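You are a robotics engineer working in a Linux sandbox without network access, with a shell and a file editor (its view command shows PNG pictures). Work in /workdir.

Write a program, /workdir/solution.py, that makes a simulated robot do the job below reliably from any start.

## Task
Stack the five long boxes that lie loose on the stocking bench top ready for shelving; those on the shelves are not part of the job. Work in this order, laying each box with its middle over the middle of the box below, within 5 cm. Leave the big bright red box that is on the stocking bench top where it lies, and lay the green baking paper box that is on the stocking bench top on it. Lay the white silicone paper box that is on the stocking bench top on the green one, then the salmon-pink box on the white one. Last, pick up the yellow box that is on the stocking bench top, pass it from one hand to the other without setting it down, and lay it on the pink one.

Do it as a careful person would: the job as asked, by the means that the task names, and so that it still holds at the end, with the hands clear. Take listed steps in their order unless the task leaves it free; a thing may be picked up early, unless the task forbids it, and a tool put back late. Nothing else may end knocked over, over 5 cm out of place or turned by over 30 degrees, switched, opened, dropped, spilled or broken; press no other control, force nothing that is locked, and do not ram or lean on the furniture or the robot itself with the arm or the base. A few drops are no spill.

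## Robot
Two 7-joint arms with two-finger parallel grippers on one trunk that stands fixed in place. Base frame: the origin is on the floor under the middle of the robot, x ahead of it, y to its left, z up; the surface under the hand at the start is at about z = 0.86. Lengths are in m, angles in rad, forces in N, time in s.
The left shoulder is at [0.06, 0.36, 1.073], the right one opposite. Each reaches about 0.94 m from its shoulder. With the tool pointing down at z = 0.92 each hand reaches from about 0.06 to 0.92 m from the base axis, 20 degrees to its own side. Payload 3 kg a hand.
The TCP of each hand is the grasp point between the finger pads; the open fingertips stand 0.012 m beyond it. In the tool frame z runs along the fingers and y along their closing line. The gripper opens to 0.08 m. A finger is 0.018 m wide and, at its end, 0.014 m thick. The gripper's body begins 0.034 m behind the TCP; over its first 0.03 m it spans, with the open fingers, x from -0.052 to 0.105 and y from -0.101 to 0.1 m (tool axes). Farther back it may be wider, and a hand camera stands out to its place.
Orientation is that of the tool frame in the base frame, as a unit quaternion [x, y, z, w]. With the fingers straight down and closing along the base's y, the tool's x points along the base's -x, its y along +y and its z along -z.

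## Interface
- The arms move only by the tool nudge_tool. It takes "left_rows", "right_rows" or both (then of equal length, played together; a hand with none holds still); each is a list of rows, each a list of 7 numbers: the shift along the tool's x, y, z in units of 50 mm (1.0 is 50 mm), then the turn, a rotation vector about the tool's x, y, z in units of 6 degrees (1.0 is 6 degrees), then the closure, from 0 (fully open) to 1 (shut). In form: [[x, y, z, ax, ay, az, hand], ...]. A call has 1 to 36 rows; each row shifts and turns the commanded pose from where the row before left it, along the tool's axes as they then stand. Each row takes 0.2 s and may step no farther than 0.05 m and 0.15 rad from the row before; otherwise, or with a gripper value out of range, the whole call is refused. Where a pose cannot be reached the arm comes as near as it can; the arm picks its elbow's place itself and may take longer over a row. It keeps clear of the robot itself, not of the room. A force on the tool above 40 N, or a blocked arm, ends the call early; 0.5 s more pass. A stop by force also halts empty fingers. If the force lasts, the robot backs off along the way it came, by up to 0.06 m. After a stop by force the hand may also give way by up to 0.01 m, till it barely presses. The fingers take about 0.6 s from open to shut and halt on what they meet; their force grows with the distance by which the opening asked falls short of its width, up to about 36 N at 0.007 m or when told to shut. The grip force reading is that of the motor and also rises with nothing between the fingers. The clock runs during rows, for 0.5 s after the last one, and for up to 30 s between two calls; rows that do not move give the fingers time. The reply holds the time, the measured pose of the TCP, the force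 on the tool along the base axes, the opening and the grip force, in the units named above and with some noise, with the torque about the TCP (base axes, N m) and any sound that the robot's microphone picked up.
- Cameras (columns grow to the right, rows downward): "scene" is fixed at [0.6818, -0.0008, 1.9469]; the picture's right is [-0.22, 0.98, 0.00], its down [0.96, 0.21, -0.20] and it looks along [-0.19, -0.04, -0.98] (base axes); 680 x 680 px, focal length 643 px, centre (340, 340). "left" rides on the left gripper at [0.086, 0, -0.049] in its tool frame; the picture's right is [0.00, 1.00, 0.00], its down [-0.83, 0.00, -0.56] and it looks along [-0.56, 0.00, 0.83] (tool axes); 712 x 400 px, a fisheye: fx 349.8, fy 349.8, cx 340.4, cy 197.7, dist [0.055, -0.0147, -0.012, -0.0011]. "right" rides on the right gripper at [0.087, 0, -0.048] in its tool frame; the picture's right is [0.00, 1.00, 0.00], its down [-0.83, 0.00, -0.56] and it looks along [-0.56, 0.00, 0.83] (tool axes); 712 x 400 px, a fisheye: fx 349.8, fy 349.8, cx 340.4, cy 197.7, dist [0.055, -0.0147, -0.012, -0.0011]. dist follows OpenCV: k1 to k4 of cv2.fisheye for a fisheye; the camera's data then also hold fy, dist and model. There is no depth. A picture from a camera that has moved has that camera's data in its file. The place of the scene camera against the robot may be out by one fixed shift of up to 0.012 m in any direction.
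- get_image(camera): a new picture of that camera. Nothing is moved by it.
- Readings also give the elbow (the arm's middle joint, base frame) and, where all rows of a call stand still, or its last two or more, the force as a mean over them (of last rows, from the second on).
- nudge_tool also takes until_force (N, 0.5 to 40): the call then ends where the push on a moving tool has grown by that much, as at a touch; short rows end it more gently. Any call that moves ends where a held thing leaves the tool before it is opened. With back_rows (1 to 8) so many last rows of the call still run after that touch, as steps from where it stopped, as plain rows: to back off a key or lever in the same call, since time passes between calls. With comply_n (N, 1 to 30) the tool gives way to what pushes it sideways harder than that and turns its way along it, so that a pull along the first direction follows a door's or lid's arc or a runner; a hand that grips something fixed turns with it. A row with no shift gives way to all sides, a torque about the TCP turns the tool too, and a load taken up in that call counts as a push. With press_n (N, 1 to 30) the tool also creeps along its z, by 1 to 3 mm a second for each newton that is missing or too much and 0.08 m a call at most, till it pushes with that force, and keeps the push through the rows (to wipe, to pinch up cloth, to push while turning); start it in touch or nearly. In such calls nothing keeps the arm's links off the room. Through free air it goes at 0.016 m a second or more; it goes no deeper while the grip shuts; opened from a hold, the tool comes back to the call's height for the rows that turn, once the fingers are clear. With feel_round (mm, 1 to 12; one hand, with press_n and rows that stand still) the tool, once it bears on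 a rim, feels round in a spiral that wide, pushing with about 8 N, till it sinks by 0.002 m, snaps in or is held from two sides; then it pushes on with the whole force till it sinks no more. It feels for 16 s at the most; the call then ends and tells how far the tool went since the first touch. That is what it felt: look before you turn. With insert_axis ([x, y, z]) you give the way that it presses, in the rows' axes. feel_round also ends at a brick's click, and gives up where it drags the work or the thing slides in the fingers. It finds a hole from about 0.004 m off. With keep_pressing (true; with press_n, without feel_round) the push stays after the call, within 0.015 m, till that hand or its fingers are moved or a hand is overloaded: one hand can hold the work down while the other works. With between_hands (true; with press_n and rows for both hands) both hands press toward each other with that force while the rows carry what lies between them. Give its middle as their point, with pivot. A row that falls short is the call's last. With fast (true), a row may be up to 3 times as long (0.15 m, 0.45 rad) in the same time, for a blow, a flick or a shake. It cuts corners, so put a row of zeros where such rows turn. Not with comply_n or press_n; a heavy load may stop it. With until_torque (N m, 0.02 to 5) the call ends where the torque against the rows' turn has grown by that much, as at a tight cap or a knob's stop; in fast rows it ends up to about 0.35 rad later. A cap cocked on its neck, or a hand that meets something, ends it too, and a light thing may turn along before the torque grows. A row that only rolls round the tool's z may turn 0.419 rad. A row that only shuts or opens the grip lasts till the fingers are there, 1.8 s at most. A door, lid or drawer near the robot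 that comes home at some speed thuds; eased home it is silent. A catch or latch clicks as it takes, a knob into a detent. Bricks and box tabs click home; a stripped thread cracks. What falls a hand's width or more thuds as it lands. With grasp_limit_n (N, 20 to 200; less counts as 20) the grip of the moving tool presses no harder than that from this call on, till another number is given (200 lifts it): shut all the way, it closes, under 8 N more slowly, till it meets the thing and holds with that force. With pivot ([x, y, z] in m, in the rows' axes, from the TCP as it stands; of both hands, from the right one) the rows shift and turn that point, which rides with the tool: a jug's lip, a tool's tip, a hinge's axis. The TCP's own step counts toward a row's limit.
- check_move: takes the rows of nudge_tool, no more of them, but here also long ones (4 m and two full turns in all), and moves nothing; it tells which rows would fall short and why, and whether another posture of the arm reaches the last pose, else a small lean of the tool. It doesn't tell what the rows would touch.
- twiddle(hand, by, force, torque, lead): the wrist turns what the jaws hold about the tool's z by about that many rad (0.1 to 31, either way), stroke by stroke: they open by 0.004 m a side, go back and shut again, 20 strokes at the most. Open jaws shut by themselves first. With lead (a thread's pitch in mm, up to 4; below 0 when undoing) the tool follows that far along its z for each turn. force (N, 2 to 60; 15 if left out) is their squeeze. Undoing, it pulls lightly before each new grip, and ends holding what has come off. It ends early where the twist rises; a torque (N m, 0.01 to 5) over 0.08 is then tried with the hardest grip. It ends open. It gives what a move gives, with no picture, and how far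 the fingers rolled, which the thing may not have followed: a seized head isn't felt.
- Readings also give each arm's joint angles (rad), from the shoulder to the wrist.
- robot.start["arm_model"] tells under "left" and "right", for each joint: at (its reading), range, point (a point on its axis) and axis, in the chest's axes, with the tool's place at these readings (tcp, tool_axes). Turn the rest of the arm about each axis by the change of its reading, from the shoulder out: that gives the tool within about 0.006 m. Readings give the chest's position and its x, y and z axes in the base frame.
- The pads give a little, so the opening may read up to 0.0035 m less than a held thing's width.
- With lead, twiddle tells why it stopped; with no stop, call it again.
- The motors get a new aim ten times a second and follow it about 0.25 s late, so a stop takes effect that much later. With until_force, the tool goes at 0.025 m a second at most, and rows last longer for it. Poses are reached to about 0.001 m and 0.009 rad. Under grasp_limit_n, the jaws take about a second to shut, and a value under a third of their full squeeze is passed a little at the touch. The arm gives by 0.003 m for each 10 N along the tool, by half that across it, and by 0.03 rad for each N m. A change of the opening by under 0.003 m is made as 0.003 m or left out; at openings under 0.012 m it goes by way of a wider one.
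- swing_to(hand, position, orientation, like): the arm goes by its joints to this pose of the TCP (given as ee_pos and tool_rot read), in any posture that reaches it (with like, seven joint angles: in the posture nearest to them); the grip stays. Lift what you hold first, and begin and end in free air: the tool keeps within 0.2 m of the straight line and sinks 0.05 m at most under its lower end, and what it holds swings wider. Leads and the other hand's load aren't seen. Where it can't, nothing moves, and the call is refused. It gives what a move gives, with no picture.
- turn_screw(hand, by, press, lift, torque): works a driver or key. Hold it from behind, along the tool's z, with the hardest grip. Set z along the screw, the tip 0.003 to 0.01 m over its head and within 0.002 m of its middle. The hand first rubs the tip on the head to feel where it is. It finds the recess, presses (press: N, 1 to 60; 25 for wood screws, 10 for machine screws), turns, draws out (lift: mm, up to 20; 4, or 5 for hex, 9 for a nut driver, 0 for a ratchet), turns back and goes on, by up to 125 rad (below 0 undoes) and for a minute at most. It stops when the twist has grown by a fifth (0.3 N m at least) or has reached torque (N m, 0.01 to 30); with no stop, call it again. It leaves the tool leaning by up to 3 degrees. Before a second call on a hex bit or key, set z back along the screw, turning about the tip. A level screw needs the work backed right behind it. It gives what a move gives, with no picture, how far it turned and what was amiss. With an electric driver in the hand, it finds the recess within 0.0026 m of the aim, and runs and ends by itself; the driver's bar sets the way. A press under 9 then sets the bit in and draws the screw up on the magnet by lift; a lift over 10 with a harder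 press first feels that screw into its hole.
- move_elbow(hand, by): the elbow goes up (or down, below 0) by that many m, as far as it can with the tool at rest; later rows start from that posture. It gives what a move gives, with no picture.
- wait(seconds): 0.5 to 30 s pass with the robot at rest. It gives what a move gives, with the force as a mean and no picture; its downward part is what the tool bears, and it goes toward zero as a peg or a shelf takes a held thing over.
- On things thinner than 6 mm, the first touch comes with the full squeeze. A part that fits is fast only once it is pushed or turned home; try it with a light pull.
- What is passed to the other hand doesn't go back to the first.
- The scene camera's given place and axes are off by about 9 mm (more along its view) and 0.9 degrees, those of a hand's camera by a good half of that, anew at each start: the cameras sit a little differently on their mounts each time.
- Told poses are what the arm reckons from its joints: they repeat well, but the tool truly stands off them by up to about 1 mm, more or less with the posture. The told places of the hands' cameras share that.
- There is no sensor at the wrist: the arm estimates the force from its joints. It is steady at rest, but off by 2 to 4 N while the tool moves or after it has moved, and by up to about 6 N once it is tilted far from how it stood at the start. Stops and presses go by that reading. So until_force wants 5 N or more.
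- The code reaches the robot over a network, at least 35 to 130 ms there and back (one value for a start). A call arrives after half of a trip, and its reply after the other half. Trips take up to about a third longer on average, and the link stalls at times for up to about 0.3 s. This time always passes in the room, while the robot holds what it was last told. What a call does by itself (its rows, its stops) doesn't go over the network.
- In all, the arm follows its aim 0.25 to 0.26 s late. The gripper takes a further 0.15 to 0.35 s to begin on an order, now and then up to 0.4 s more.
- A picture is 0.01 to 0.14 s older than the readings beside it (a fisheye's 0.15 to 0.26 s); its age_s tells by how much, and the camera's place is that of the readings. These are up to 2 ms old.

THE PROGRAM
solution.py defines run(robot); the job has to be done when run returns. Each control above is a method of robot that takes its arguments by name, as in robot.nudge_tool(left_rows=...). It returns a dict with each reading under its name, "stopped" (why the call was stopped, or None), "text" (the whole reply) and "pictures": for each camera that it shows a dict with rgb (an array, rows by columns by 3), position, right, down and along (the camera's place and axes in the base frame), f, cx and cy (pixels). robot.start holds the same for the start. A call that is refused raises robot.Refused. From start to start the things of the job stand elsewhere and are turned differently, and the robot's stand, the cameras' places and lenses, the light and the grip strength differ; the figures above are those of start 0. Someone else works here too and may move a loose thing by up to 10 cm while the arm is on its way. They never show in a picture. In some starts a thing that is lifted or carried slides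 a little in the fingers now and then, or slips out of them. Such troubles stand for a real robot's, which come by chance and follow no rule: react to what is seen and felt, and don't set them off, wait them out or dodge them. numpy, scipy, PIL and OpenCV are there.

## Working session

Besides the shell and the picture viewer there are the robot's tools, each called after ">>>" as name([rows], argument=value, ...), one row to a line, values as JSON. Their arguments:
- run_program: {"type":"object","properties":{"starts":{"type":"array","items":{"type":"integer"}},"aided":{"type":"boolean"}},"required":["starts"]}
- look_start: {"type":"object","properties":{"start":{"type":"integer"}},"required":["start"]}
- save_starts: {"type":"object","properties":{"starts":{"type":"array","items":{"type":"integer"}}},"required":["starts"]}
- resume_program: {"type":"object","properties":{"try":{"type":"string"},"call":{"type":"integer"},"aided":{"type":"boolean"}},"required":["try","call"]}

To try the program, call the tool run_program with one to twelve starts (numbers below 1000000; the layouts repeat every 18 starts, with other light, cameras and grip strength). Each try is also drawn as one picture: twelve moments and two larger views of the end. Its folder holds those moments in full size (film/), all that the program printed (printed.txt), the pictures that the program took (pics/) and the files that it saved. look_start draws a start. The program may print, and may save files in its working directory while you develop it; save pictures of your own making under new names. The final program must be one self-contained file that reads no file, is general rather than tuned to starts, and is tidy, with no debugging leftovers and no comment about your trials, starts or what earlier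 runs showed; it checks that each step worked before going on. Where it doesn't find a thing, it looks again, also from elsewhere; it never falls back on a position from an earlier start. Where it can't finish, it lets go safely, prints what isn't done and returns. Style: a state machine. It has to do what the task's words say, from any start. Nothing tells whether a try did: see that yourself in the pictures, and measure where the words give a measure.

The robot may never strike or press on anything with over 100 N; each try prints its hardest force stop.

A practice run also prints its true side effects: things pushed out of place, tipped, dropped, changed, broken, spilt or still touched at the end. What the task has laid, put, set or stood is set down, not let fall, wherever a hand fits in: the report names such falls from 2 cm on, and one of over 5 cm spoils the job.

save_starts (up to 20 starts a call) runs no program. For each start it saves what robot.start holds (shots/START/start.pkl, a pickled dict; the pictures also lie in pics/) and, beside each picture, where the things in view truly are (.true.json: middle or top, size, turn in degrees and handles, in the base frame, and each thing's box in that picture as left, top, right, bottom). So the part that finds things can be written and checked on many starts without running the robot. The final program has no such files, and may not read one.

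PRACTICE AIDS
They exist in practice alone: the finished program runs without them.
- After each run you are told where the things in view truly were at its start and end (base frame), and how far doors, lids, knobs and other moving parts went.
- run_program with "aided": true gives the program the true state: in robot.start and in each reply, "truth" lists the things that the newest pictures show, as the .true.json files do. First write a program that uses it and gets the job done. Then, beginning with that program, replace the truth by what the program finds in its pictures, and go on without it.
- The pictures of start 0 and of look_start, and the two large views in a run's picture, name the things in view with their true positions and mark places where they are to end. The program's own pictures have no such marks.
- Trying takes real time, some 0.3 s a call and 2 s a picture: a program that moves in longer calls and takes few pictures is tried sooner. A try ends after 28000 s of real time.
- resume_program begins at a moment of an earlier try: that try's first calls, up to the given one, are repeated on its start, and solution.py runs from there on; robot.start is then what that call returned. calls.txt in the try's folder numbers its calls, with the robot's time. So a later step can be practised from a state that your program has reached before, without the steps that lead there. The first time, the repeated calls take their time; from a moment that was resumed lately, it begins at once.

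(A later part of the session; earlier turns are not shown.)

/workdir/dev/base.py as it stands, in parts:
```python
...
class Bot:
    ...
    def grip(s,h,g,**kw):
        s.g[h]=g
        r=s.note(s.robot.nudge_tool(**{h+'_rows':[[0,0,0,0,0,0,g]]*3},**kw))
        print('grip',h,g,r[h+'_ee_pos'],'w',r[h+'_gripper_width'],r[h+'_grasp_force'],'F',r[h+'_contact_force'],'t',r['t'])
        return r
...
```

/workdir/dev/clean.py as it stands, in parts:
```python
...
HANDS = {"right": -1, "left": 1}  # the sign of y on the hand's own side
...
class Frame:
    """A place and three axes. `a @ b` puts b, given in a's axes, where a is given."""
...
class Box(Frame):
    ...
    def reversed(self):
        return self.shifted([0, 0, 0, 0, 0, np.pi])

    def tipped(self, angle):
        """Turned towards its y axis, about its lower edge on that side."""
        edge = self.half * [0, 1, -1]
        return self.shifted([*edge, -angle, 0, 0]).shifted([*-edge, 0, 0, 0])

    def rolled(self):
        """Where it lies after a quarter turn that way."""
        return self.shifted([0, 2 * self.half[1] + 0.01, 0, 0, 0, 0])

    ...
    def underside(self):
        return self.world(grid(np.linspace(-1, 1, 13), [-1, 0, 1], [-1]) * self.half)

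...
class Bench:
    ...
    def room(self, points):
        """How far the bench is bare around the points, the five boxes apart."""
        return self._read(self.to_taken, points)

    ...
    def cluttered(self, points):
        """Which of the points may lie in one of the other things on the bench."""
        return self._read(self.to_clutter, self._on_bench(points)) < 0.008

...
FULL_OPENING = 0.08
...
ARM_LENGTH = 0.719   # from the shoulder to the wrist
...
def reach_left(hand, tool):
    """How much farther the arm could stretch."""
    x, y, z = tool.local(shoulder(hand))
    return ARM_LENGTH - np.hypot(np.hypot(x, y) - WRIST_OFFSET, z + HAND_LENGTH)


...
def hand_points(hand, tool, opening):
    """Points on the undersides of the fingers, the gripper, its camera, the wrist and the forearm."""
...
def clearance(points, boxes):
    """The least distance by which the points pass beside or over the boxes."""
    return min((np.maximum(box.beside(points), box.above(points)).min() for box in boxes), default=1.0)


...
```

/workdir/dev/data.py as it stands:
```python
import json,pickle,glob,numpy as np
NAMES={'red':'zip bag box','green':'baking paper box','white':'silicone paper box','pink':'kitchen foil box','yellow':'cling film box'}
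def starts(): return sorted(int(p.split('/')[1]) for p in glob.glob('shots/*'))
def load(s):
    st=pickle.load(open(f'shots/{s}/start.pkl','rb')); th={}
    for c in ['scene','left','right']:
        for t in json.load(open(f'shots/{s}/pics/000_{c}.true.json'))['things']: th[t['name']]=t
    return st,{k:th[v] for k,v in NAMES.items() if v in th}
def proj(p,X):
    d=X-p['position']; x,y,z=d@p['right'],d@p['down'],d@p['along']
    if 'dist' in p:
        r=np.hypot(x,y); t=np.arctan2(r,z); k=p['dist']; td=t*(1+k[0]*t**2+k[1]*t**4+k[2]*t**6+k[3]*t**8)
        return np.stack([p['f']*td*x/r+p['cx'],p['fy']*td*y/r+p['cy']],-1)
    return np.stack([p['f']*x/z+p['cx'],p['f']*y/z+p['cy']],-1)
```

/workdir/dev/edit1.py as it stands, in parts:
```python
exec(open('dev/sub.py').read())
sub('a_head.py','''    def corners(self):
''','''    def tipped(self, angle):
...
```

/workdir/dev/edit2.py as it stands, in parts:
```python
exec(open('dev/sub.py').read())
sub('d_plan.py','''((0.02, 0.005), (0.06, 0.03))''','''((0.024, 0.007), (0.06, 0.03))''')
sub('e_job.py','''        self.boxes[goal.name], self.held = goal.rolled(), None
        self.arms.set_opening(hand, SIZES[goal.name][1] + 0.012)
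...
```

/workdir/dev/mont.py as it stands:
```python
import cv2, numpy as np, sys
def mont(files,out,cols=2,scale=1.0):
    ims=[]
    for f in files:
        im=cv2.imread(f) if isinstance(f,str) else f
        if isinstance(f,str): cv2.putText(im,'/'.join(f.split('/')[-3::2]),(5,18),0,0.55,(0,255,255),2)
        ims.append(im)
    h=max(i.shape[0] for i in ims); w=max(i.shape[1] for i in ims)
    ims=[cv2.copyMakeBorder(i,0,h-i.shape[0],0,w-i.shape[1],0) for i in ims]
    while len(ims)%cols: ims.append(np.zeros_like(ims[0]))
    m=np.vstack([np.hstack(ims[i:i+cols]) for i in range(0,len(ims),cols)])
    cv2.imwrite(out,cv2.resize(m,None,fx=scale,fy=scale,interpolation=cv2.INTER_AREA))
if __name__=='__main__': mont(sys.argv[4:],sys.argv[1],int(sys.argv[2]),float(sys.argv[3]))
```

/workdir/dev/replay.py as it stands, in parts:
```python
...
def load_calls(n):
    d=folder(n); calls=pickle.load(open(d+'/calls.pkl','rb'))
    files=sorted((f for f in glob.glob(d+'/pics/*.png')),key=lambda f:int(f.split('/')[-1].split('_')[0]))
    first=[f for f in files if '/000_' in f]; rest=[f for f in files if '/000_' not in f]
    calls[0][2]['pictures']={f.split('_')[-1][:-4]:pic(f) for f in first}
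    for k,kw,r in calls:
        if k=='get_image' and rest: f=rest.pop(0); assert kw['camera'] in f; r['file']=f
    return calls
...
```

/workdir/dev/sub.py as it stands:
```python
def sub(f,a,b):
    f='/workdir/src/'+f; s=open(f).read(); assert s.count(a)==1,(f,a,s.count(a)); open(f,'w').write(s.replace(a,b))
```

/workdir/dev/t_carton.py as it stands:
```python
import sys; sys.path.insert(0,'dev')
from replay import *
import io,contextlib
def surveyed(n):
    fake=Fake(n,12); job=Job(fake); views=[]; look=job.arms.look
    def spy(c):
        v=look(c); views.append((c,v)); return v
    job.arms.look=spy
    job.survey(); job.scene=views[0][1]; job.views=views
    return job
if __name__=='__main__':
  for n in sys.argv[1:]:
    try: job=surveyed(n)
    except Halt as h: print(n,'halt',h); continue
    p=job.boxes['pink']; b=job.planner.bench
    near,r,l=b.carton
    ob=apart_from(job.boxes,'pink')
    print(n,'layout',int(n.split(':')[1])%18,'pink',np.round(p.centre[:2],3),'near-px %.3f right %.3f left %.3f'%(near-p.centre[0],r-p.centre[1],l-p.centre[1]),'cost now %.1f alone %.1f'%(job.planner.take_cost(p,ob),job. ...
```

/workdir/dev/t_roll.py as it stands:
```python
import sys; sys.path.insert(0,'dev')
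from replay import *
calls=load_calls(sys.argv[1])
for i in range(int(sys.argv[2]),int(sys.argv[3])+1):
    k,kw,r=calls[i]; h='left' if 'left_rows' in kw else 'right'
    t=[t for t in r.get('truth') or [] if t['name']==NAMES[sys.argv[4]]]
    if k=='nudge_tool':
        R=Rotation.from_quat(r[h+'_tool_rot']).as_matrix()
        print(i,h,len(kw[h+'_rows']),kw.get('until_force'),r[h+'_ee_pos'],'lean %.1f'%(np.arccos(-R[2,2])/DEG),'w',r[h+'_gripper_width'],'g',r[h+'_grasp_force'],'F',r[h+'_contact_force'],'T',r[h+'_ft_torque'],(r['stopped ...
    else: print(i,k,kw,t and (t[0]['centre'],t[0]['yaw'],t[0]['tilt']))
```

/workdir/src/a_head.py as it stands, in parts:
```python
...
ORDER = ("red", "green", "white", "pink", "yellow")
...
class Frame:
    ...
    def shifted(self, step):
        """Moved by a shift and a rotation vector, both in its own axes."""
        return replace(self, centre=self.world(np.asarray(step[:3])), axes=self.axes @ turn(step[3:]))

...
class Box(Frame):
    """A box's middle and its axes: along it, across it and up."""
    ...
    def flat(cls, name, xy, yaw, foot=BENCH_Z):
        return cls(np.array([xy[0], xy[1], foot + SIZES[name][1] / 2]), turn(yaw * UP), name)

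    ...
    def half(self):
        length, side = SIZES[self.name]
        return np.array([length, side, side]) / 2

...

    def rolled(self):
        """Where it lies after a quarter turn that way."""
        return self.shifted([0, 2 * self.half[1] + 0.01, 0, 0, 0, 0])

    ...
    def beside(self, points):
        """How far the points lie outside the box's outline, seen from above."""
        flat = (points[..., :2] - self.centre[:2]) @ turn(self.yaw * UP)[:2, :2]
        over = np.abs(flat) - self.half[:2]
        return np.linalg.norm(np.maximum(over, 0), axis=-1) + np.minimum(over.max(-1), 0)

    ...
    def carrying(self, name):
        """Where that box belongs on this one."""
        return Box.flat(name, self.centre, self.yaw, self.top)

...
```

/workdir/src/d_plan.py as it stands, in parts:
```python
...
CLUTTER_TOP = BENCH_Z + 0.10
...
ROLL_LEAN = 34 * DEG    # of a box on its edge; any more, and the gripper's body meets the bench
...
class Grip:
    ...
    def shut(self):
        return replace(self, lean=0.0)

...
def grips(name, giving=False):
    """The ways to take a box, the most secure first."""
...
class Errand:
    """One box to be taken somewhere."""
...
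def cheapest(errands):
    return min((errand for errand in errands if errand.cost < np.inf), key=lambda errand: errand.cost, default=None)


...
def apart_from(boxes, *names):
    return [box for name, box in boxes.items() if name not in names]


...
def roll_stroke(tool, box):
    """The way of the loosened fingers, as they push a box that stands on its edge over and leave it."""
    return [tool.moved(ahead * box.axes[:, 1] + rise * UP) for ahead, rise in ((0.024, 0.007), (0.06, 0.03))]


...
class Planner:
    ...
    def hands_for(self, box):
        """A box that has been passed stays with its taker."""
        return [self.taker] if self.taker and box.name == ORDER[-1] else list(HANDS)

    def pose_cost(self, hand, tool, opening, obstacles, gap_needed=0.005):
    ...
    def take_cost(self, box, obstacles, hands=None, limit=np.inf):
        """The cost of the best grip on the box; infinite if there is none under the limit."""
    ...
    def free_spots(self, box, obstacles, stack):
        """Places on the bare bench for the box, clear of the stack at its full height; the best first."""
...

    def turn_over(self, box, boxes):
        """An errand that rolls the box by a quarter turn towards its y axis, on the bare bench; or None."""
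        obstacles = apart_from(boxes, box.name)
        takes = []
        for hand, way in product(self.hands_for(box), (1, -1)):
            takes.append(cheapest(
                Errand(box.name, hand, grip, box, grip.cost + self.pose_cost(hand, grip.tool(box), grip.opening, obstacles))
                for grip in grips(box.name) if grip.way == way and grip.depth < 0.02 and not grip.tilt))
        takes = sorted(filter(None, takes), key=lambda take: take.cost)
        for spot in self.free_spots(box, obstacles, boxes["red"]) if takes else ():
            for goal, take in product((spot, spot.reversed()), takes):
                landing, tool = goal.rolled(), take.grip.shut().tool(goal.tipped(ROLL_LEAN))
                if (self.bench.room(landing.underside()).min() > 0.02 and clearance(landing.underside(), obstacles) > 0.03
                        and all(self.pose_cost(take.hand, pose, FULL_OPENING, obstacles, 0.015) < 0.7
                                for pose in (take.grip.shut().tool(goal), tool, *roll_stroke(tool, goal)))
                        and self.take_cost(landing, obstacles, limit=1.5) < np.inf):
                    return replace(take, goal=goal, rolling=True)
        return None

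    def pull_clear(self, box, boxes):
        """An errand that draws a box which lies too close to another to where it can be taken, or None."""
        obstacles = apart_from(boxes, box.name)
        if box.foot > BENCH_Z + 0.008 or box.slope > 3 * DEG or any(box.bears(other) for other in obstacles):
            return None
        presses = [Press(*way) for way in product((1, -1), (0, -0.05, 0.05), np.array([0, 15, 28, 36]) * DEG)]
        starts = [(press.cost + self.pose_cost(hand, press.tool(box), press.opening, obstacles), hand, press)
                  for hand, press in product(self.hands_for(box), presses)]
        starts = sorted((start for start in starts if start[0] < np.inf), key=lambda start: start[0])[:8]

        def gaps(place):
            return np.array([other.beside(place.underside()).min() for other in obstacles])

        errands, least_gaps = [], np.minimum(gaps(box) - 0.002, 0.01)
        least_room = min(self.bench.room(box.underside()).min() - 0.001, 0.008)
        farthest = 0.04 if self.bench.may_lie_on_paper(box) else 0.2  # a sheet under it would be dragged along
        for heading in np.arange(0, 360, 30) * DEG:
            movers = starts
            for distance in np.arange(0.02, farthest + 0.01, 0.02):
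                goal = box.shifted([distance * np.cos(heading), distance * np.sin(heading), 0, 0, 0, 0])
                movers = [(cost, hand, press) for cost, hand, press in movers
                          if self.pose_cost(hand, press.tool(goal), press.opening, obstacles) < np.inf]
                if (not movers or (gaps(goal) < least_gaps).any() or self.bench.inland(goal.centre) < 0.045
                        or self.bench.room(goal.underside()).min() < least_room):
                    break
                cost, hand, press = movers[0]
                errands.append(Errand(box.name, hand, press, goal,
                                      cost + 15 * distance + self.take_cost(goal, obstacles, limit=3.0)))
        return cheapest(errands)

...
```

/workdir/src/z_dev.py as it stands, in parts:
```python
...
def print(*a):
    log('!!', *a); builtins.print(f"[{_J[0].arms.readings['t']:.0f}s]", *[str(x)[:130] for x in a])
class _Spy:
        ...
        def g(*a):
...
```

>>> run_program(starts=[1,2,3,4], aided=true)

```text
start 1: the program ran to its end; ended at 326 s after 168 calls; force stops 0; side effects: none; picture: runs/041_start1/film.png
truly, at the start (base frame, m): baking paper box middle [0.413, -0.263, 0.889], turned -94.0 degrees; zip bag box middle [0.566, -0.36, 0.891], turned 94.0 degrees; silicone paper box middle [0.709, -0.268, 0.885], turned -87.0 degrees; kitchen foil box middle [0.705, 0.18, 0.888], turned -90.0 degrees; cling film box middle [0.467, 0.108, 0.885], turned 6.0 degrees; front carton flap middle [0.844, 0.155, 1.007], turned to 128.0 degrees (shut 0.0, open 150.0); delivery note middle [0.66, 0.37, 0.86], turned -94.0 degrees; rubber stamp middle [0.78, 0.365, 0.899], turned -82.0 degrees; handle bag roll middle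 [0.929, 0.157, 0.935], turned -90.0 degrees; handle bag roll middle [0.902, 0.157, 0.89], turned -90.0 degrees; left carton flap middle [0.955, 0.326, 1.011], turned to 108.0 degrees (shut 0.0, open 150.0); right carton flap middle [0.955, -0.019, 1.01], turned to 112.0 degrees (shut 0.0, open 150.0); open carton middle [0.955, 0.155, 0.916], turned -90.0 degrees; handle bag roll middle [0.955, 0.155, 0.89], turned -90.0 degrees; handle bag roll middle [0.981, 0.155, 0.935], turned -90.0 degrees; clear key middle [0.843, 0.454, 0.901], slid to -0.0 (shut 0.0, open 0.004)
truly, at the end (base frame, m): baking paper box middle [0.401, -0.279, 0.889], turned -90.0 degrees; zip bag box middle [0.566, -0.36, 0.891], turned 94.0 degrees; silicone paper box middle [0.741, -0.26, 0.885], turned -90.0 degrees; kitchen foil box middle [0.682, 0.121, 0.887], turned -105.0 degrees; cling film box middle [0.505, 0.172, 0.885], turned 104.0 degrees; front carton flap middle [0.844, 0.155, 1.007], turned to 128.0 degrees (shut 0.0, open 150.0); handle bag roll middle [0.902, 0.157, 0.89], turned -90.0 degrees; handle bag roll middle [0.929, 0.157, 0.935], turned -90.0 degrees; rubber stamp middle [0.78, 0.365, 0.899], turned -82.0 degrees; delivery note middle [0.662, 0.37, 0.86], turned -94.0 degrees; right carton flap middle [0.955, -0.019, 1.01], turned to 112.0 degrees (shut 0.0, open 150.0); open carton middle [0.955, 0.155, 0.916], turned -90.0 degrees; handle bag roll middle [0.955, 0.155, 0.89], turned -90.0 degrees; handle bag roll middle [0.981, 0.155, 0.935], turned -90.0 degrees; handle bag roll middle [1.008, 0.153, 0.89], turned -90.0 degrees; back carton flap middle [1.05, 0.155, 1.016], turned to 102.0 degrees (shut 0.0, open 150.0)
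truly, parts that move: front carton flap turns from 0 (shut) to 150 (open) degrees: 128 at the start, 128 to 128 on the way, 128 at the end; left carton flap turns from 0 (shut) to 150 (open) degrees: 108 at the start, 108 to 108 on the way, 108 at the end; right carton flap turns from 0 (shut) to 150 (open) degrees: 112 at the start, 112 to 112 on the way, 112 at the end; clear key slides from 0 (shut) to 4 (open) mm: -0 at the start, -0 to -0 on the way, -0 at the end; top bench drawer slides from 0 (shut) to 400 (open) mm: 0 at the start, 0 to 0 on the way, 0 at the end; print key slides from 0 (shut) to 4 (open) mm: -0 at the start, -0 to -0 on the way, -0 at the end; back carton flap turns from 0 (shut) to 150 (open) degrees: 102 at the start, 102 to 102 on the way, 102 at the end
[160s] Setback in grasp: the hand met something on its way down to the yellow box
[326s] The five boxes are stacked.

start 2: the program ran to its end; ended at 292 s after 155 calls; force stops 0; side effects: none; picture: runs/041_start2/film.png
truly, at the start (base frame, m): baking paper box middle [0.528, 0.048, 0.889], turned 3.0 degrees; zip bag box middle [0.591, -0.198, 0.891], turned 102.0 degrees; silicone paper box middle [0.78, -0.118, 0.885], turned -88.0 degrees; kitchen foil box middle [0.705, 0.28, 0.888], turned -90.0 degrees; cling film box middle [0.509, 0.205, 0.885], turned -29.0 degrees; front carton flap middle [0.844, 0.255, 1.007], turned to 128.0 degrees (shut 0.0, open 150.0); delivery note middle [0.66, 0.47, 0.86], turned -94.0 degrees; rubber stamp middle [0.78, 0.465, 0.899], turned -82.0 degrees; ink pad middle [0.47, 0.6, 0.868], turned -90.0 degrees; handle bag roll middle [0.929, 0.257, 0.935], turned -90.0 degrees
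truly, at the end (base frame, m): baking paper box middle [0.437, 0.061, 0.889], turned 90.0 degrees; zip bag box middle [0.591, -0.198, 0.891], turned 102.0 degrees; silicone paper box middle [0.8, -0.12, 0.885], turned -90.0 degrees; kitchen foil box middle [0.682, 0.199, 0.887], turned -90.0 degrees; cling film box middle [0.508, 0.332, 0.885], turned -75.0 degrees; front carton flap middle [0.844, 0.255, 1.007], turned to 128.0 degrees (shut 0.0, open 150.0); handle bag roll middle [0.902, 0.257, 0.89], turned -90.0 degrees; handle bag roll middle [0.929, 0.257, 0.935], turned -90.0 degrees; right carton flap middle [0.955, 0.081, 1.01], turned to 112.0 degrees (shut 0.0, open 150.0); open carton middle [0.955, 0.255, 0.916], turned -90.0 degrees; handle bag roll middle [0.955, 0.255, 0.89], turned -90.0 degrees; rubber stamp middle [0.78, 0.465, 0.899], turned -82.0 degrees; delivery note middle [0.663, 0.47, 0.86], turned -94.0 degrees; handle bag roll middle [0.981, 0.255, 0.935], turned -90.0 degrees; handle bag roll middle [1.008, 0.253, 0.89], turned -90.0 degrees; back carton flap middle [1.05, 0.255, 1.016], turned to 102.0 degrees (shut 0.0, open 150.0)
truly, parts that move: front carton flap turns from 0 (shut) to 150 (open) degrees: 128 at the start, 128 to 128 on the way, 128 at the end; right carton flap turns from 0 (shut) to 150 (open) degrees: 112 at the start, 112 to 112 on the way, 112 at the end; clear key slides from 0 (shut) to 4 (open) mm: -0 at the start, -0 to -0 on the way, -0 at the end; left carton flap turns from 0 (shut) to 150 (open) degrees: 108 at the start, 108 to 108 on the way, 108 at the end; back carton flap turns from 0 (shut) to 150 (open) degrees: 102 at the start, 102 to 102 on the way, 102 at the end
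[292s] The five boxes are stacked.

start 3: the program ran to its end; ended at 463 s after 237 calls; force stops 0; side effects: none; picture: runs/041_start3/film.png
truly, at the start (base frame, m): baking paper box middle [0.487, -0.232, 0.889], turned -66.0 degrees; zip bag box middle [0.684, -0.181, 0.891], turned 88.0 degrees; silicone paper box middle [0.79, -0.2, 0.885], turned -90.0 degrees; kitchen foil box middle [0.755, 0.18, 0.888], turned -90.0 degrees; cling film box middle [0.499, 0.217, 0.885], turned 107.0 degrees; delivery note middle [0.71, 0.37, 0.86], turned -94.0 degrees; front carton flap middle [0.894, 0.155, 1.007], turned to 128.0 degrees (shut 0.0, open 150.0); ink pad middle [0.52, 0.5, 0.868], turned -90.0 degrees
truly, at the end (base frame, m): baking paper box middle [0.463, -0.26, 0.889], turned 90.0 degrees; zip bag box middle [0.684, -0.181, 0.891], turned 88.0 degrees; silicone paper box middle [0.841, -0.299, 0.885], turned -105.0 degrees; kitchen foil box middle [0.461, 0.14, 0.887], turned -90.0 degrees; cling film box middle [0.566, 0.162, 0.885], turned 90.0 degrees; delivery note middle [0.712, 0.37, 0.86], turned -94.0 degrees; ink pad middle [0.52, 0.5, 0.868], turned -90.0 degrees; front carton flap middle [0.894, 0.155, 1.007], turned to 128.0 degrees (shut 0.0, open 150.0)
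truly, parts that move: front carton flap turns from 0 (shut) to 150 (open) degrees: 128 at the start, 128 to 128 on the way, 128 at the end; right carton flap turns from 0 (shut) to 150 (open) degrees: 112 at the start, 112 to 112 on the way, 112 at the end; top bench drawer slides from 0 (shut) to 400 (open) mm: 0 at the start, 0 to 0 on the way, 0 at the end; clear key slides from 0 (shut) to 4 (open) mm: -0 at the start, -0 to -0 on the way, -0 at the end; left carton flap turns from 0 (shut) to 150 (open) degrees: 108 at the start, 108 to 108 on the way, 108 at the end
[463s] The five boxes are stacked.

start 4: the program ran to its end; ended at 376 s after 230 calls; force stops 0; side effects: none; picture: runs/041_start4/film.png
truly, at the start (base frame, m): baking paper box middle [0.506, -0.39, 0.889], turned -89.0 degrees; zip bag box middle [0.672, -0.485, 0.891], turned 98.0 degrees; silicone paper box middle [0.8, -0.183, 0.885], turned -88.0 degrees; kitchen foil box middle [0.705, 0.08, 0.888], turned -90.0 degrees; cling film box middle [0.413, 0.172, 0.885], turned -95.0 degrees; front carton flap middle [0.844, 0.055, 1.007], turned to 128.0 degrees (shut 0.0, open 150.0); delivery note middle [0.66, 0.27, 0.86], turned -94.0 degrees; rubber stamp middle [0.78, 0.265, 0.899], turned -82.0 degrees
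truly, at the end (base frame, m): baking paper box middle [0.424, -0.422, 0.889], turned 90.0 degrees; zip bag box middle [0.672, -0.485, 0.891], turned 98.0 degrees; silicone paper box middle [0.8, -0.222, 0.885], turned -90.0 degrees; kitchen foil box middle [0.705, 0.08, 0.888], turned -90.0 degrees; cling film box middle [0.414, 0.101, 0.885], turned -90.0 degrees; sponge middle [0.47, 0.55, 0.876]; ink pad middle [0.47, 0.4, 0.868], turned -90.0 degrees
truly, parts that move: front carton flap turns from 0 (shut) to 150 (open) degrees: 128 at the start, 128 to 128 on the way, 128 at the end; right carton flap turns from 0 (shut) to 150 (open) degrees: 112 at the start, 112 to 112 on the way, 112 at the end; back carton flap turns from 0 (shut) to 150 (open) degrees: 102 at the start, 102 to 102 on the way, 102 at the end; clear key slides from 0 (shut) to 4 (open) mm: -0 at the start, -0 to -0 on the way, -0 at the end; top bench drawer slides from 0 (shut) to 400 (open) mm: 0 at the start, 0 to 0 on the way, 0 at the end
[282s] Setback in roll: the right hand did not get there: it fell short
[285s] Setback in recover: the right hand did not get there: it fell short
[288s] Setback in recover: the right hand did not get there: it fell short
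[291s] Setback in recover: the right hand did not get there: it fell short
[294s] Setback in recover: the right hand did not get there: it fell short
[297s] Setback in recover: the right hand did not get there: it fell short
[300s] Setback in recover: the right hand did not get there: it fell short
[303s] Setback in recover: the right hand did not get there: it fell short
[306s] Setback in recover: the right hand did not get there: it fell short
[310s] Setback in recover: the right hand did not get there: it fell short
[313s] Setback in recover: the right hand did not get there: it fell short
[316s] Setback in recover: the right hand did not get there: it fell short
[319s] Setback in recover: the right hand did not get there: it fell short
[322s] Setback in recover: the right hand did not get there: it fell short
[325s] Setback in recover: the right hand did not get there: it fell short
[328s] Setback in recover: the right hand did not get there: it fell short
[331s] Setback in recover: the right hand did not get there: it fell short
[334s] Setback in recover: the right hand did not get there: it fell short
[338s] Setback in recover: the right hand did not get there: it fell short
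[341s] Setback in recover: the right hand did not get there: it fell short
[344s] Setback in recover: the right hand did not get there: it fell short
[347s] Setback in recover: the right hand did not get there: it fell short
[350s] Setback in recover: the right hand did not get there: it fell short
[353s] Setback in recover: the right hand did not get there: it fell short
[356s] Setback in recover: the right hand did not get there: it fell short
[359s] Setback in recover: the right hand did not get there: it fell short
[362s] Setback in recover: the right hand did not get there: it fell short
[365s] Setback in recover: the right hand did not get there: it fell short
[368s] Setback in recover: the right hand did not get there: it fell short
[372s] Setback in recover: the right hand did not get there: it fell short
[376s] Not done. Not seen to be stacked: green, white, pink, yellow
```

```bash
cd /workdir; for s in 1 2 3 4; do echo == $s; grep -E "FELL|!!|stop call|^plan" runs/041_start$s/log.txt | grep -v "as was asked" | grep -v "in recover" | sed 's/cpu[0-9.]* //; s/ meet None//; s/.centre.: //; s/0.08, 0.0, 0.0//' | cut -c1-130 | uniq | head -40; done
```

```text
== 1
plan      t7 call5 white right aside c0.3 grip[1.0, 0.0, 0.023, ] goal [ 0.74  -0.26   0.885] -90
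!! no roll for white
plan      t40 call22 yellow right roll c0.8 grip[-1.0, 0.0, 0.019, ] goal [0.52  0.08  0.885] 120
   FELL close-up miss yellow 0 [12.  1.  0.]
   FELL face yellow {[0.479, 0.057, 0.885], 'yaw': 120.0, 'tilt': 90} [  1. -13.   0.]
plan      t95 call47 yellow right roll c0.6 grip[-1.0, 0.0, 0.019, ] goal [0.52  0.06  0.885] 120
   FELL close-up miss yellow 90 None
   FELL face yellow {[0.489, 0.043, 0.895], 'yaw': 120.0, 'tilt': 141} [  1. -25.  10.]
plan      t148 call73 yellow right roll c0.6 grip[-1.0, 0.0, 0.019, ] goal [0.52  0.06  0.885] 120
   FELL close-up miss yellow 141 [  0.  18. -10.]
   FELL close-up miss yellow 141 [ -6.  18. -10.]
!! Setback in grasp: the hand met something on its way down to the yellow box
plan      t166 call83 yellow left roll c0.6 grip[-1.0, 0.0, 0.019, ] goal [0.46  0.14  0.885] -75
   FELL face yellow {[0.504, 0.151, 0.885], 'yaw': 105.0, 'tilt': 90} [  1. -15.   0.]
plan      t218 call108 yellow left roll c0.5 grip[-1.0, 0.0, 0.019, ] goal [0.46  0.16  0.885] -75
   FELL close-up miss yellow 90 None
   FELL face yellow {[0.505, 0.172, 0.885], 'yaw': 104.0, 'tilt': 0} [  0. -13.   0.]
plan      t269 call133 green right aside c1.2 grip[-1.0, 0.0, 0.023, ] goal [ 0.4   -0.28   0.889] 90
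   FELL close-up miss green 0 [-8.  1.  0.]
!! no roll for green
plan      t294 call150 pink left aside c0.3 grip[-1.0, 0.0, 0.023, ] goal [0.68  0.12  0.888] -105
!! no roll for pink
plan      t326 call168 
!! The five boxes are stacked.
== 2
plan      t7 call5 white right aside c1.2 grip[1.0, 0.0, 0.023, ] goal [ 0.8   -0.12   0.885] -90
!! no roll for white
plan      t38 call22 yellow left roll c0.7 grip[-1.0, 0.0, 0.019, ] goal [0.46  0.32  0.885] -75
   FELL close-up miss yellow 0 [17.  2.  0.]
   FELL face yellow {[0.503, 0.331, 0.885], 'yaw': -75.0, 'tilt': 90} [  1. -16.   0.]
plan      t92 call47 yellow left roll c0.5 grip[-1.0, 0.0, 0.019, ] goal [0.46  0.32  0.885] -75
   FELL close-up miss yellow 90 None
   FELL face yellow {[0.501, 0.331, 0.892], 'yaw': -75.0, 'tilt': 161} [ -0. -18.   7.]
plan      t140 call72 yellow left roll c0.5 grip[-1.0, 0.0, 0.019, ] goal [0.46  0.32  0.885] -75
   FELL close-up miss yellow 161 [ 0.  4. -7.]
   FELL close-up miss yellow 161 [ 8.  4. -7.]
   FELL face yellow {[0.504, 0.33, 0.885], 'yaw': -75.0, 'tilt': 90} [  2. -15.   0.]
plan      t186 call96 yellow left roll c0.5 grip[-1.0, 0.0, 0.019, ] goal [0.46  0.32  0.885] -75
   FELL close-up miss yellow 90 [8. 0. 0.]
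   FELL face yellow {[0.508, 0.332, 0.885], 'yaw': -75.0, 'tilt': 0} [  1. -11.   0.]
plan      t230 call120 green right aside c3.1 grip[-1.0, 0.0, 0.019, ] goal [0.44  0.06  0.889] 90
   FELL close-up miss green 0 [ 6. -0.  0.]
!! no roll for green
plan      t260 call137 pink left aside c0.4 grip[-1.0, 0.0, 0.023, ] goal [0.68  0.2   0.888] -90
   FELL close-up miss pink 0 [-23.   0.  -1.]
!! no roll for pink
plan      t292 call155 
!! The five boxes are stacked.
== 3
plan      t7 call5 white right aside c3.7 grip[1.0, 0.0, 0.015, ] goal [ 0.84  -0.3    0.885] -105
!! no roll for white
plan      t40 call22 yellow left roll c0.5 grip[-1.0, 0.0, 0.019, ] goal [0.52  0.2   0.885] -90
   FELL face yellow {[0.568, 0.201, 0.885], 'yaw': 91.0, 'tilt': 90} [ -1. -12.   0.]
plan      t96 call48 yellow left roll c0.4 grip[-1.0, 0.0, 0.019, ] goal [0.52  0.18  0.885] -90
   FELL face yellow {[0.549, 0.18, 0.895], 'yaw': 90.0, 'tilt': 140} [  0. -31.  10.]
plan      t147 call74 yellow left roll c0.4 grip[-1.0, 0.0, 0.019, ] goal [0.52  0.18  0.885] -90
   FELL close-up miss yellow 140 [  0.  16. -10.]
   FELL face yellow {[0.567, 0.18, 0.885], 'yaw': 90.0, 'tilt': 90} [  0. -13.   0.]
plan      t196 call99 yellow left roll c0.4 grip[-1.0, 0.0, 0.019, ] goal [0.52  0.16  0.885] -90
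   FELL close-up miss yellow 90 None
   FELL face yellow {[0.566, 0.162, 0.885], 'yaw': 90.0, 'tilt': 0} [ -2. -14.   0.]
plan      t246 call124 green right roll c1.2 grip[-1.0, 0.0, 0.019, ] goal [ 0.52  -0.26   0.889] 90
   FELL face green {[0.466, -0.262, 0.889], 'yaw': 90.0, 'tilt': 90} [ -2. -14.   0.]
plan      t300 call148 green right roll c0.4 grip[-1.0, 0.0, 0.019, ] goal [ 0.52  -0.26   0.889] 90
   FELL close-up miss green 90 [11. -1.  0.]
   FELL face green {[0.463, -0.26, 0.889], 'yaw': 90.0, 'tilt': 180} [ -0. -11.   0.]
plan      t345 call172 green right roll c0.4 grip[-1.0, 0.0, 0.019, ] goal [ 0.52  -0.26   0.889] 90
   FELL close-up miss green 180 [16. -1.  0.]
   FELL face green {[0.463, -0.259, 0.889], 'yaw': 91.0, 'tilt': 90} [  1. -11.   0.]
plan      t390 call196 green right roll c0.4 grip[-1.0, 0.0, 0.019, ] goal [ 0.52  -0.26   0.889] 90
   FELL close-up miss green 90 [22. -1.  0.]
   FELL face green {[0.463, -0.26, 0.889], 'yaw': 90.0, 'tilt': 0} [ -0. -11.   0.]
plan      t434 call220 pink left aside c0.5 grip[-1.0, 0.0, 0.023, ] goal [0.46  0.14  0.888] -90
   FELL close-up miss pink 0 [-10.   1.  -1.]
!! no roll for pink
plan      t463 call237 
!! The five boxes are stacked.
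== 4
plan      t8 call5 white right aside c2.4 grip[1.0, 0.02, 0.023, ] goal [ 0.8   -0.22   0.885] -90
!! no roll for white
plan      t41 call22 yellow right roll c0.4 grip[-1.0, 0.0, 0.019, ] goal [0.46  0.14  0.885] 90
   FELL face yellow {[0.458, 0.139, 0.885], 'yaw': -90.0, 'tilt': 0} [ -1. -58.   0.]
plan      t92 call46 yellow right roll c0.4 grip[-1.0, 0.0, 0.019, ] goal [0.46  0.14  0.885] 90
   FELL close-up miss yellow 0 [19. -1.  0.]
   FELL face yellow {[0.415, 0.14, 0.885], 'yaw': -90.0, 'tilt': 90} [ -0. -15.   0.]
plan      t141 call70 yellow right roll c0.4 grip[-1.0, 0.0, 0.019, ] goal [0.46  0.12  0.885] 90
   FELL close-up miss yellow 90 [ 8. -1.  0.]
   FELL face yellow {[0.415, 0.12, 0.892], 'yaw': -90.0, 'tilt': 161} [ -0. -15.   7.]
plan      t190 call94 yellow right roll c0.4 grip[-1.0, 0.0, 0.019, ] goal [0.46  0.1   0.885] 90
   FELL close-up miss yellow 161 [-11.   6.   0.]
   FELL close-up miss yellow 161 [ 7.  6. -7.]
   FELL face yellow {[0.414, 0.101, 0.885], 'yaw': -90.0, 'tilt': 90} [  1. -14.   0.]
plan      t240 call119 green right roll c1.4 grip[-1.0, 0.0, 0.019, ] goal [ 0.48  -0.42   0.889] 90
!! Setback in roll: the right hand did not get there: it fell short
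!! Not done. Not seen to be stacked: green, white, pink, yellow
```

```bash
cd /workdir; python3 dev/t_roll.py 41:4 128 138 green | cut -c1-230; python3 - <<'EOF'
import pickle,numpy as np
c=pickle.load(open('/workdir/runs/041_start4/calls.pkl','rb'))
for i in (131,132,133,134,135,136):
    if 'right_joint angles' in c[i][2]: print(i,c[i][2]['right_joint angles'],c[i][2]['right_elbow'],[l[:260] for l in c[i][2]['text'].split('\n') if 'short' in l or 'reach' in l or 'limit' in l])
print(c[0][2]['arm_model']['right']['range'])
EOF
python3 - <<'EOF'
import sys; sys.path.insert(0,'/workdir/dev')
from replay import *
calls=load_calls('41:3'); fs=[r['file'] for i,(k,kw,r) in enumerate(calls) if 'file' in r and 66<i<75][:2]
cv2.imwrite('/workdir/dev/a.png',np.hstack([cv2.imread(f)[:400] for f in fs]))
EOF
```

```text
128 get_image {'camera': 'right'} ([0.506, -0.39, 0.919], -89.0, 0)
129 right 35 None [0.4809, -0.4209, 0.9399] lean 0.5 w 0.0566 g 20.6 F [0.1, -1.4, -1.4] T [0.11, 0.05, 0.0]  ([0.481, -0.422, 0.93], 90.0, 0)
130 get_image {'camera': 'right'} ([0.481, -0.422, 0.93], 90.0, 0)
131 right 11 None [0.4541, -0.421, 0.9285] lean 33.9 w 0.0568 g 20.6 F [-1.3, -1.6, -4.0] T [0.08, -0.07, 0.02]  ([0.459, -0.422, 0.921], 90.0, 34)
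132 right 18 6 [0.454, -0.4211, 0.9078] lean 33.9 w 0.0566 g 21.0 F [-2.3, -1.5, -2.5] T [0.04, 0.0, 0.01] stopped in row 11 (right hand): the forc ([0.459, -0.422, 0.9], 90.0, 34)
133 right 2 None [0.4544, -0.4211, 0.9086] lean 34.0 w 0.0704 g 1.2 F [-0.1, -1.8, 2.6] T [0.1, -0.04, -0.02]  ([0.465, -0.422, 0.899], 90.0, 25)
134 right 9 9 [0.429, -0.4213, 0.9154] lean 34.3 w 0.0703 g 1.3 F [-0.8, -1.2, 3.6] T [0.16, -0.12, 0.02]  ([0.449, -0.422, 0.901], 90.0, 48)
135 right 2 None [0.4288, -0.421, 0.9142] lean 34.1 w 0.08 g 0.2 F [-2.4, -0.6, 0.5] T [0.08, 0.11, -0.03]  ([0.438, -0.422, 0.899], 90.0, 63)
136 right 12 9 [0.3936, -0.4212, 0.9386] lean 34.3 w 0.08 g 0.1 F [0.1, -0.7, -0.9] T [0.09, 0.18, 0.0]  ([0.424, -0.422, 0.889], 90.0, 90)
137 right 10 None [0.3937, -0.4206, 0.9572] lean 25.6 w 0.08 g 0.1 F [-0.5, -0.8, -0.8] T [0.1, -0.08, 0.02]  ([0.424, -0.422, 0.889], 90.0, 90)
138 right 8 None [0.3936, -0.4206, 0.9573] lean 25.7 w 0.08 g 0.1 F [-0.6, -0.9, -0.7] T [0.12, -0.07, 0.01]  ([0.424, -0.422, 0.889], 90.0, 90)
131 [0.717, -0.276, -0.812, 3.021, 0.414, -0.305, -2.147] [0.076, -0.4261, 1.393] []
132 [1.016, -0.209, -1.183, 3.025, 0.187, -0.393, -1.988] [0.1059, -0.4299, 1.389] []
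133 [1.012, -0.211, -1.178, 3.023, 0.187, -0.393, -1.988] [0.1059, -0.4299, 1.389] []
134 [1.121, -0.45, -1.136, 3.035, 0.827, -0.473, -2.562] [0.081, -0.488, 1.3732] []
135 [1.127, -0.449, -1.147, 3.037, 0.819, -0.476, -2.555] [0.0819, -0.4879, 1.3722] []
136 [1.037, -0.688, -0.953, 3.04, 1.319, -0.572, -3.019] [0.035, -0.5351, 1.348] []
[[-2.86234, 2.86234], [-1.72788, 1.72788], [-2.86234, 2.86234], [0.10472, 3.03687], [-2.86234, 2.86234], [-0.57596, 3.12414], [-3.64774, 2.07694]]
```

View /workdir/dev/a.png

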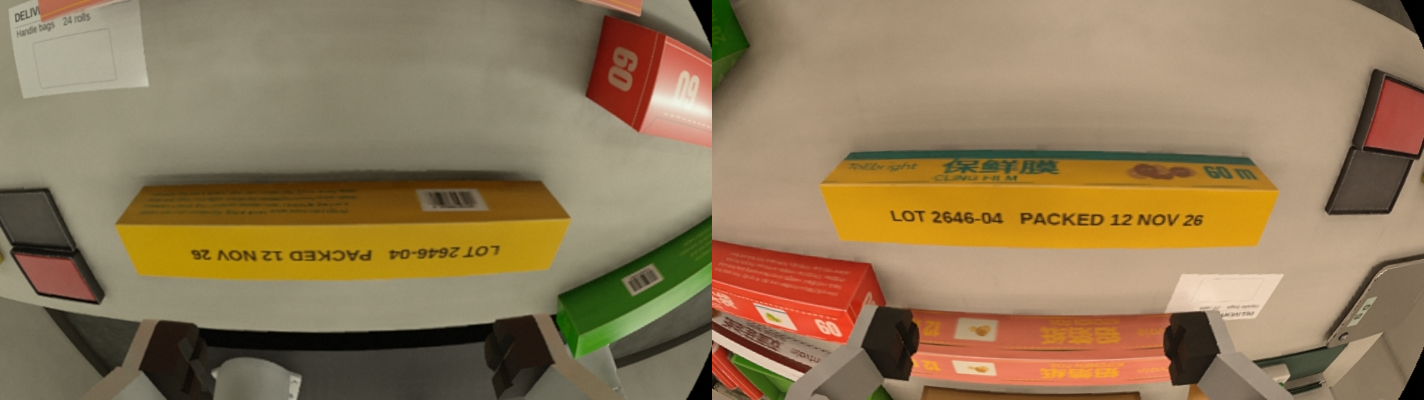

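```bash
cd /workdir; cat > dev/t_over.py <<'EOF'
import sys; sys.path.insert(0,'dev')
from t_carton import *
from collections import Counter
for n in ('39:0','41:1','41:2','41:3','41:4'):
    calls=load_calls(n); pts=[]
    for k,kw,r in calls:
        for h in HANDS:
            if k=='nudge_tool' and h+'_rows' in kw:
                t=Frame(np.array(r[h+'_ee_pos']),Rotation.from_quat(r[h+'_tool_rot']).as_matrix())
                if t.axes[2,2]>-0.87: q=r[h+'_joint angles']; pts.append((round(ARM_LENGTH-reach_left(h,t),2),round(q[3],1),round(q[5],1)))
    print(n,sorted(set(pts))[::4])
    if n=='39:0': continue
    job=surveyed(n); P=job.planner
    for name in ('white','green','pink'):
        box=job.boxes[name]; ob=apart_from(job.boxes,name); why=Counter()
        takes=[cheapest(Errand(name,h,g,box,g.cost+P.pose_cost(h,g.tool(box),g.opening,ob)) for g in grips(name) if g.way==w and g.depth<0.02 and not g.tilt) for h,w in product(HANDS,(1,-1))]
        takes=list(filter(None,takes))
        for spot in P.free_spots(box,ob,job.boxes['red']):
            for goal,take in product((spot,spot.reversed()),takes):
                landing,tool=goal.rolled(),take.grip.shut().tool(goal.tipped(ROLL_LEAN))
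                c=max(P.pose_cost(take.hand,p,FULL_OPENING,ob,0.015) for p in (take.grip.shut().tool(goal),tool,*roll_stroke(tool,goal)))
                why['room' if P.bench.room(landing.underside()).min()<=0.02 else 'gap' if clearance(landing.underside(),ob)<=0.03 else 'inf' if c==np.inf else 'cost' if c>=0.7 else 'ok']+=1
        print('   ',name,len(takes),dict(why))
EOF
python3 dev/t_over.py
```

```text
39:0 [(np.float64(0.25), 2.8, 0.2), (np.float64(0.46), 2.1, 0.3), (np.float64(0.47), 2.2, 1.5), (np.float64(0.51), 1.9, 0.4), (np.float64(0.51), 2.0, 0.4)]
41:1 [(np.float64(0.35), 2.4, 0.6), (np.float64(0.41), 2.4, -0.1), (np.float64(0.49), 2.1, 1.3)]
    white 2 {'inf': 333, 'room': 404, 'cost': 29, 'gap': 338}
    green 2 {'room': 88, 'gap': 78, 'inf': 2}
    pink 1 {'room': 245, 'inf': 36, 'gap': 237}
41:2 [(np.float64(0.46), 2.2, 1.3), (np.float64(0.49), 2.1, 1.3), (np.float64(0.53), 2.0, 1.5)]
    white 1 {'gap': 48, 'room': 60, 'inf': 8}
    green 4 {'room': 72, 'gap': 72}
    pink 2 {'room': 282, 'gap': 146, 'inf': 48, 'cost': 8}
41:3 [(np.float64(0.2), 3.0, -0.2), (np.float64(0.26), 2.8, -0.3), (np.float64(0.55), 1.9, 1.5), (np.float64(0.58), 1.7, 1.5)]
    white 1 {'inf': 9, 'room': 79, 'gap': 58}
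    green 3 {'room': 471, 'inf': 239, 'ok': 26, 'gap': 231, 'cost': 17}
    pink 1 {'room': 121, 'gap': 77, 'inf': 4}
41:4 [(np.float64(0.15), 3.0, -0.6), (np.float64(0.19), 2.6, -0.6), (np.float64(0.21), 2.6, -0.6), (np.float64(0.43), 2.2, 0.6), (np.float64(0.46), 2.1, 0.5), (np.float64(0.47), 2.2, 0.4)]
    white 1 {'gap': 249, 'room': 128, 'inf': 39}
    green 2 {'cost': 94, 'ok': 122, 'inf': 414, 'room': 728, 'gap': 666}
    pink 2 {'inf': 480, 'gap': 782, 'room': 642, 'cost': 101, 'ok': 59}
```

```bash
cd /workdir; python3 - <<'EOF'
exec(open('dev/sub.py').read())
s=open('src/d_plan.py').read()
a=s.index('    def turn_over(self'); b=s.index('    def pull_clear(self')
s=s[:a]+'''    def can_roll(self, hand, grip, place, obstacles):
        """Whether the hand has room to roll the box from this place, without the arm folding up."""
        leaning = grip.tool(place.tipped(ROLL_LEAN))
        for tool in (*roll_stroke(leaning, place), leaning, grip.tool(place)):
            points = hand_points(hand, tool, FULL_OPENING)
            if (reach_left(hand, tool) > 0.44 or self.bench.cluttered(points[points[:, 2] < CLUTTER_TOP]).any()
                    or self.pose_cost(hand, tool, FULL_OPENING, obstacles, 0.01) > 2):
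                return False
        return True

    def turn_over(self, box, boxes):
        """An errand that rolls the box by a quarter turn towards its y axis, on the bare bench; or None."""
        obstacles = apart_from(boxes, box.name)
        takes = [Errand(box.name, hand, grip, box, grip.cost + self.pose_cost(hand, grip.tool(box), grip.opening, obstacles))
                 for hand, grip in product(self.hands_for(box), grips(box.name)) if grip.depth < 0.02 and not grip.tilt]
        takes = [cheapest(take for take in takes if (take.hand, take.grip.way) == kind) for kind in product(HANDS, (1, -1))]
        takes = sorted(filter(None, takes), key=lambda take: take.cost)
        for spot in self.free_spots(box, obstacles, boxes["red"]) if takes else ():
            for place in (spot.rolled(-1), spot.reversed().rolled(-1)):
                if self.bench.room(place.underside()).min() > 0.005 and clearance(place.underside(), obstacles) > 0.012:
                    for take in takes:
                        if (self.can_roll(take.hand, take.grip.shut(), place, obstacles)
                                and self.take_cost(spot, obstacles, limit=3.0) < np.inf):
                            return replace(take, goal=place, rolling=True)
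        return None

'''+s[b:]
open('src/d_plan.py','w').write(s)
sub('d_plan.py','((0.024, 0.007), (0.06, 0.03))','((0.024, 0.007), (0.05, 0.03))')
sub('a_head.py','''    def rolled(self):
        """Where it lies after a quarter turn that way."""
        return self.shifted([0, 2 * self.half[1] + 0.01, 0, 0, 0, 0])''','''    def rolled(self, quarters):
        """Where it lies after so many quarter turns that way."""
        return self.shifted([0, 2 * self.half[1] * quarters, 0, 0, 0, 0])''')
sub('e_job.py','goal.rolled()','goal.rolled(1)')
EOF
dev/build.sh; cat > dev/t_over.py <<'EOF'
import sys,time; sys.path.insert(0,'dev')
from t_carton import *
from collections import Counter
tot=Counter()
runs=['37:%d'%n for n in (308,310,312,313,314,315,316,317,318,319,320,321)]+['34:%d'%n for n in (304,305,306,307,309,311)]
for n in runs[int(sys.argv[1])::2]:
    try: job=surveyed(n)
    except Halt as h: print(n,'halt'); continue
    P=job.planner; out=[]; boxes=dict(job.boxes); slow=0
    for k,name in enumerate(ORDER[1:],1):
        goal=boxes[ORDER[k-1]].carrying(name); ob=apart_from(boxes,name); s=''
        places=[boxes[name]]+[Box.flat(name,goal.shifted([0,d,0,0,0,0]).centre,goal.yaw) for d in (-0.13,0.13)]
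        for p in places:
            if min(o.beside(p.underside()).min() for o in ob)<0.005 or P.take_cost(p,ob)==np.inf: s+=' --'; continue
            s+=' '
            for b in (p,p.reversed()):
                t=time.time(); e=P.turn_over(b,{**boxes,name:b}); slow=max(slow,time.time()-t); s+='y' if e else 'N'; tot[name,bool(e)]+=1
        out.append(name[0]+':'+s); boxes[name]=goal
    print(n,' | '.join(out),'%.1fs'%slow,flush=True)
print(sorted(tot.items()))
EOF
(python3 dev/t_over.py 0 > dev/c1.txt &  python3 dev/t_over.py 1 > dev/c2.txt; wait); cat dev/c1.txt dev/c2.txt
```

```text
1914 solution.py
37:308 g: yy yy -- | w: NN Ny NN | p: yy yy NN | y: yy yy -- 0.7s
37:312 g: yy yy -- | w: yy yy yy | p: yy yy yy | y: yy yy -- 0.9s
37:314 g: yy -- yy | w: yy yy yy | p: yy yy yy | y: yy -- yy 0.6s
37:316 g: yy yy -- | w: yy yy yy | p: yy yy yy | y: yy yy -- 0.9s
37:318 g: yy yy -- | w: yy yy yy | p: yy yy yy | y: yy yy -- 0.9s
37:320 g: yy -- yy | w: yy -- yy | p: yy -- yy | y: yy -- yy 0.5s
34:304 g: yy yy -- | w: yy yy yy | p: NN yy yy | y: yy yy -- 1.4s
34:306 g: yy -- yy | w: -- yy yy | p: yy yy yy | y: yy -- yy 0.5s
34:309 g: yy yy -- | w: -- yy -- | p: yy yy -- | y: yy yy -- 0.5s
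[(('green', True), 36), (('pink', False), 4), (('pink', True), 46), (('white', False), 5), (('white', True), 41), (('yellow', True), 36)]
37:310 g: yy yy -- | w: yy yy yy | p: yy yy yy | y: yy yy -- 0.4s
37:313 g: Ny Ny -- | w: -- yN yN | p: yy yy NN | y: yy yy -- 0.7s
37:315 g: NN -- NN | w: yy Ny Ny | p: yy yy yy | y: yy -- yy 1.4s
37:317 g: Ny Ny -- | w: NN NN NN | p: NN NN NN | y: yy yy -- 0.7s
37:319 g: yy yy -- | w: yy yy yy | p: yy yy yy | y: yy yy -- 0.5s
37:321 g: yy yy -- | w: -- yy yy | p: yy yy yy | y: yy yy -- 0.5s
34:305 g: yy yy -- | w: yy yy yy | p: yy yy yy | y: yy yy -- 1.0s
34:307 g: yN Ny -- | w: NN Ny NN | p: yy yy yy | y: yy yy -- 1.2s
34:311 g: Ny Ny -- | w: NN Ny NN | p: yy yy NN | y: yy yy -- 0.7s
[(('green', False), 12), (('green', True), 24), (('pink', False), 10), (('pink', True), 44), (('white', False), 20), (('white', True), 30), (('yellow', True), 36)]
```

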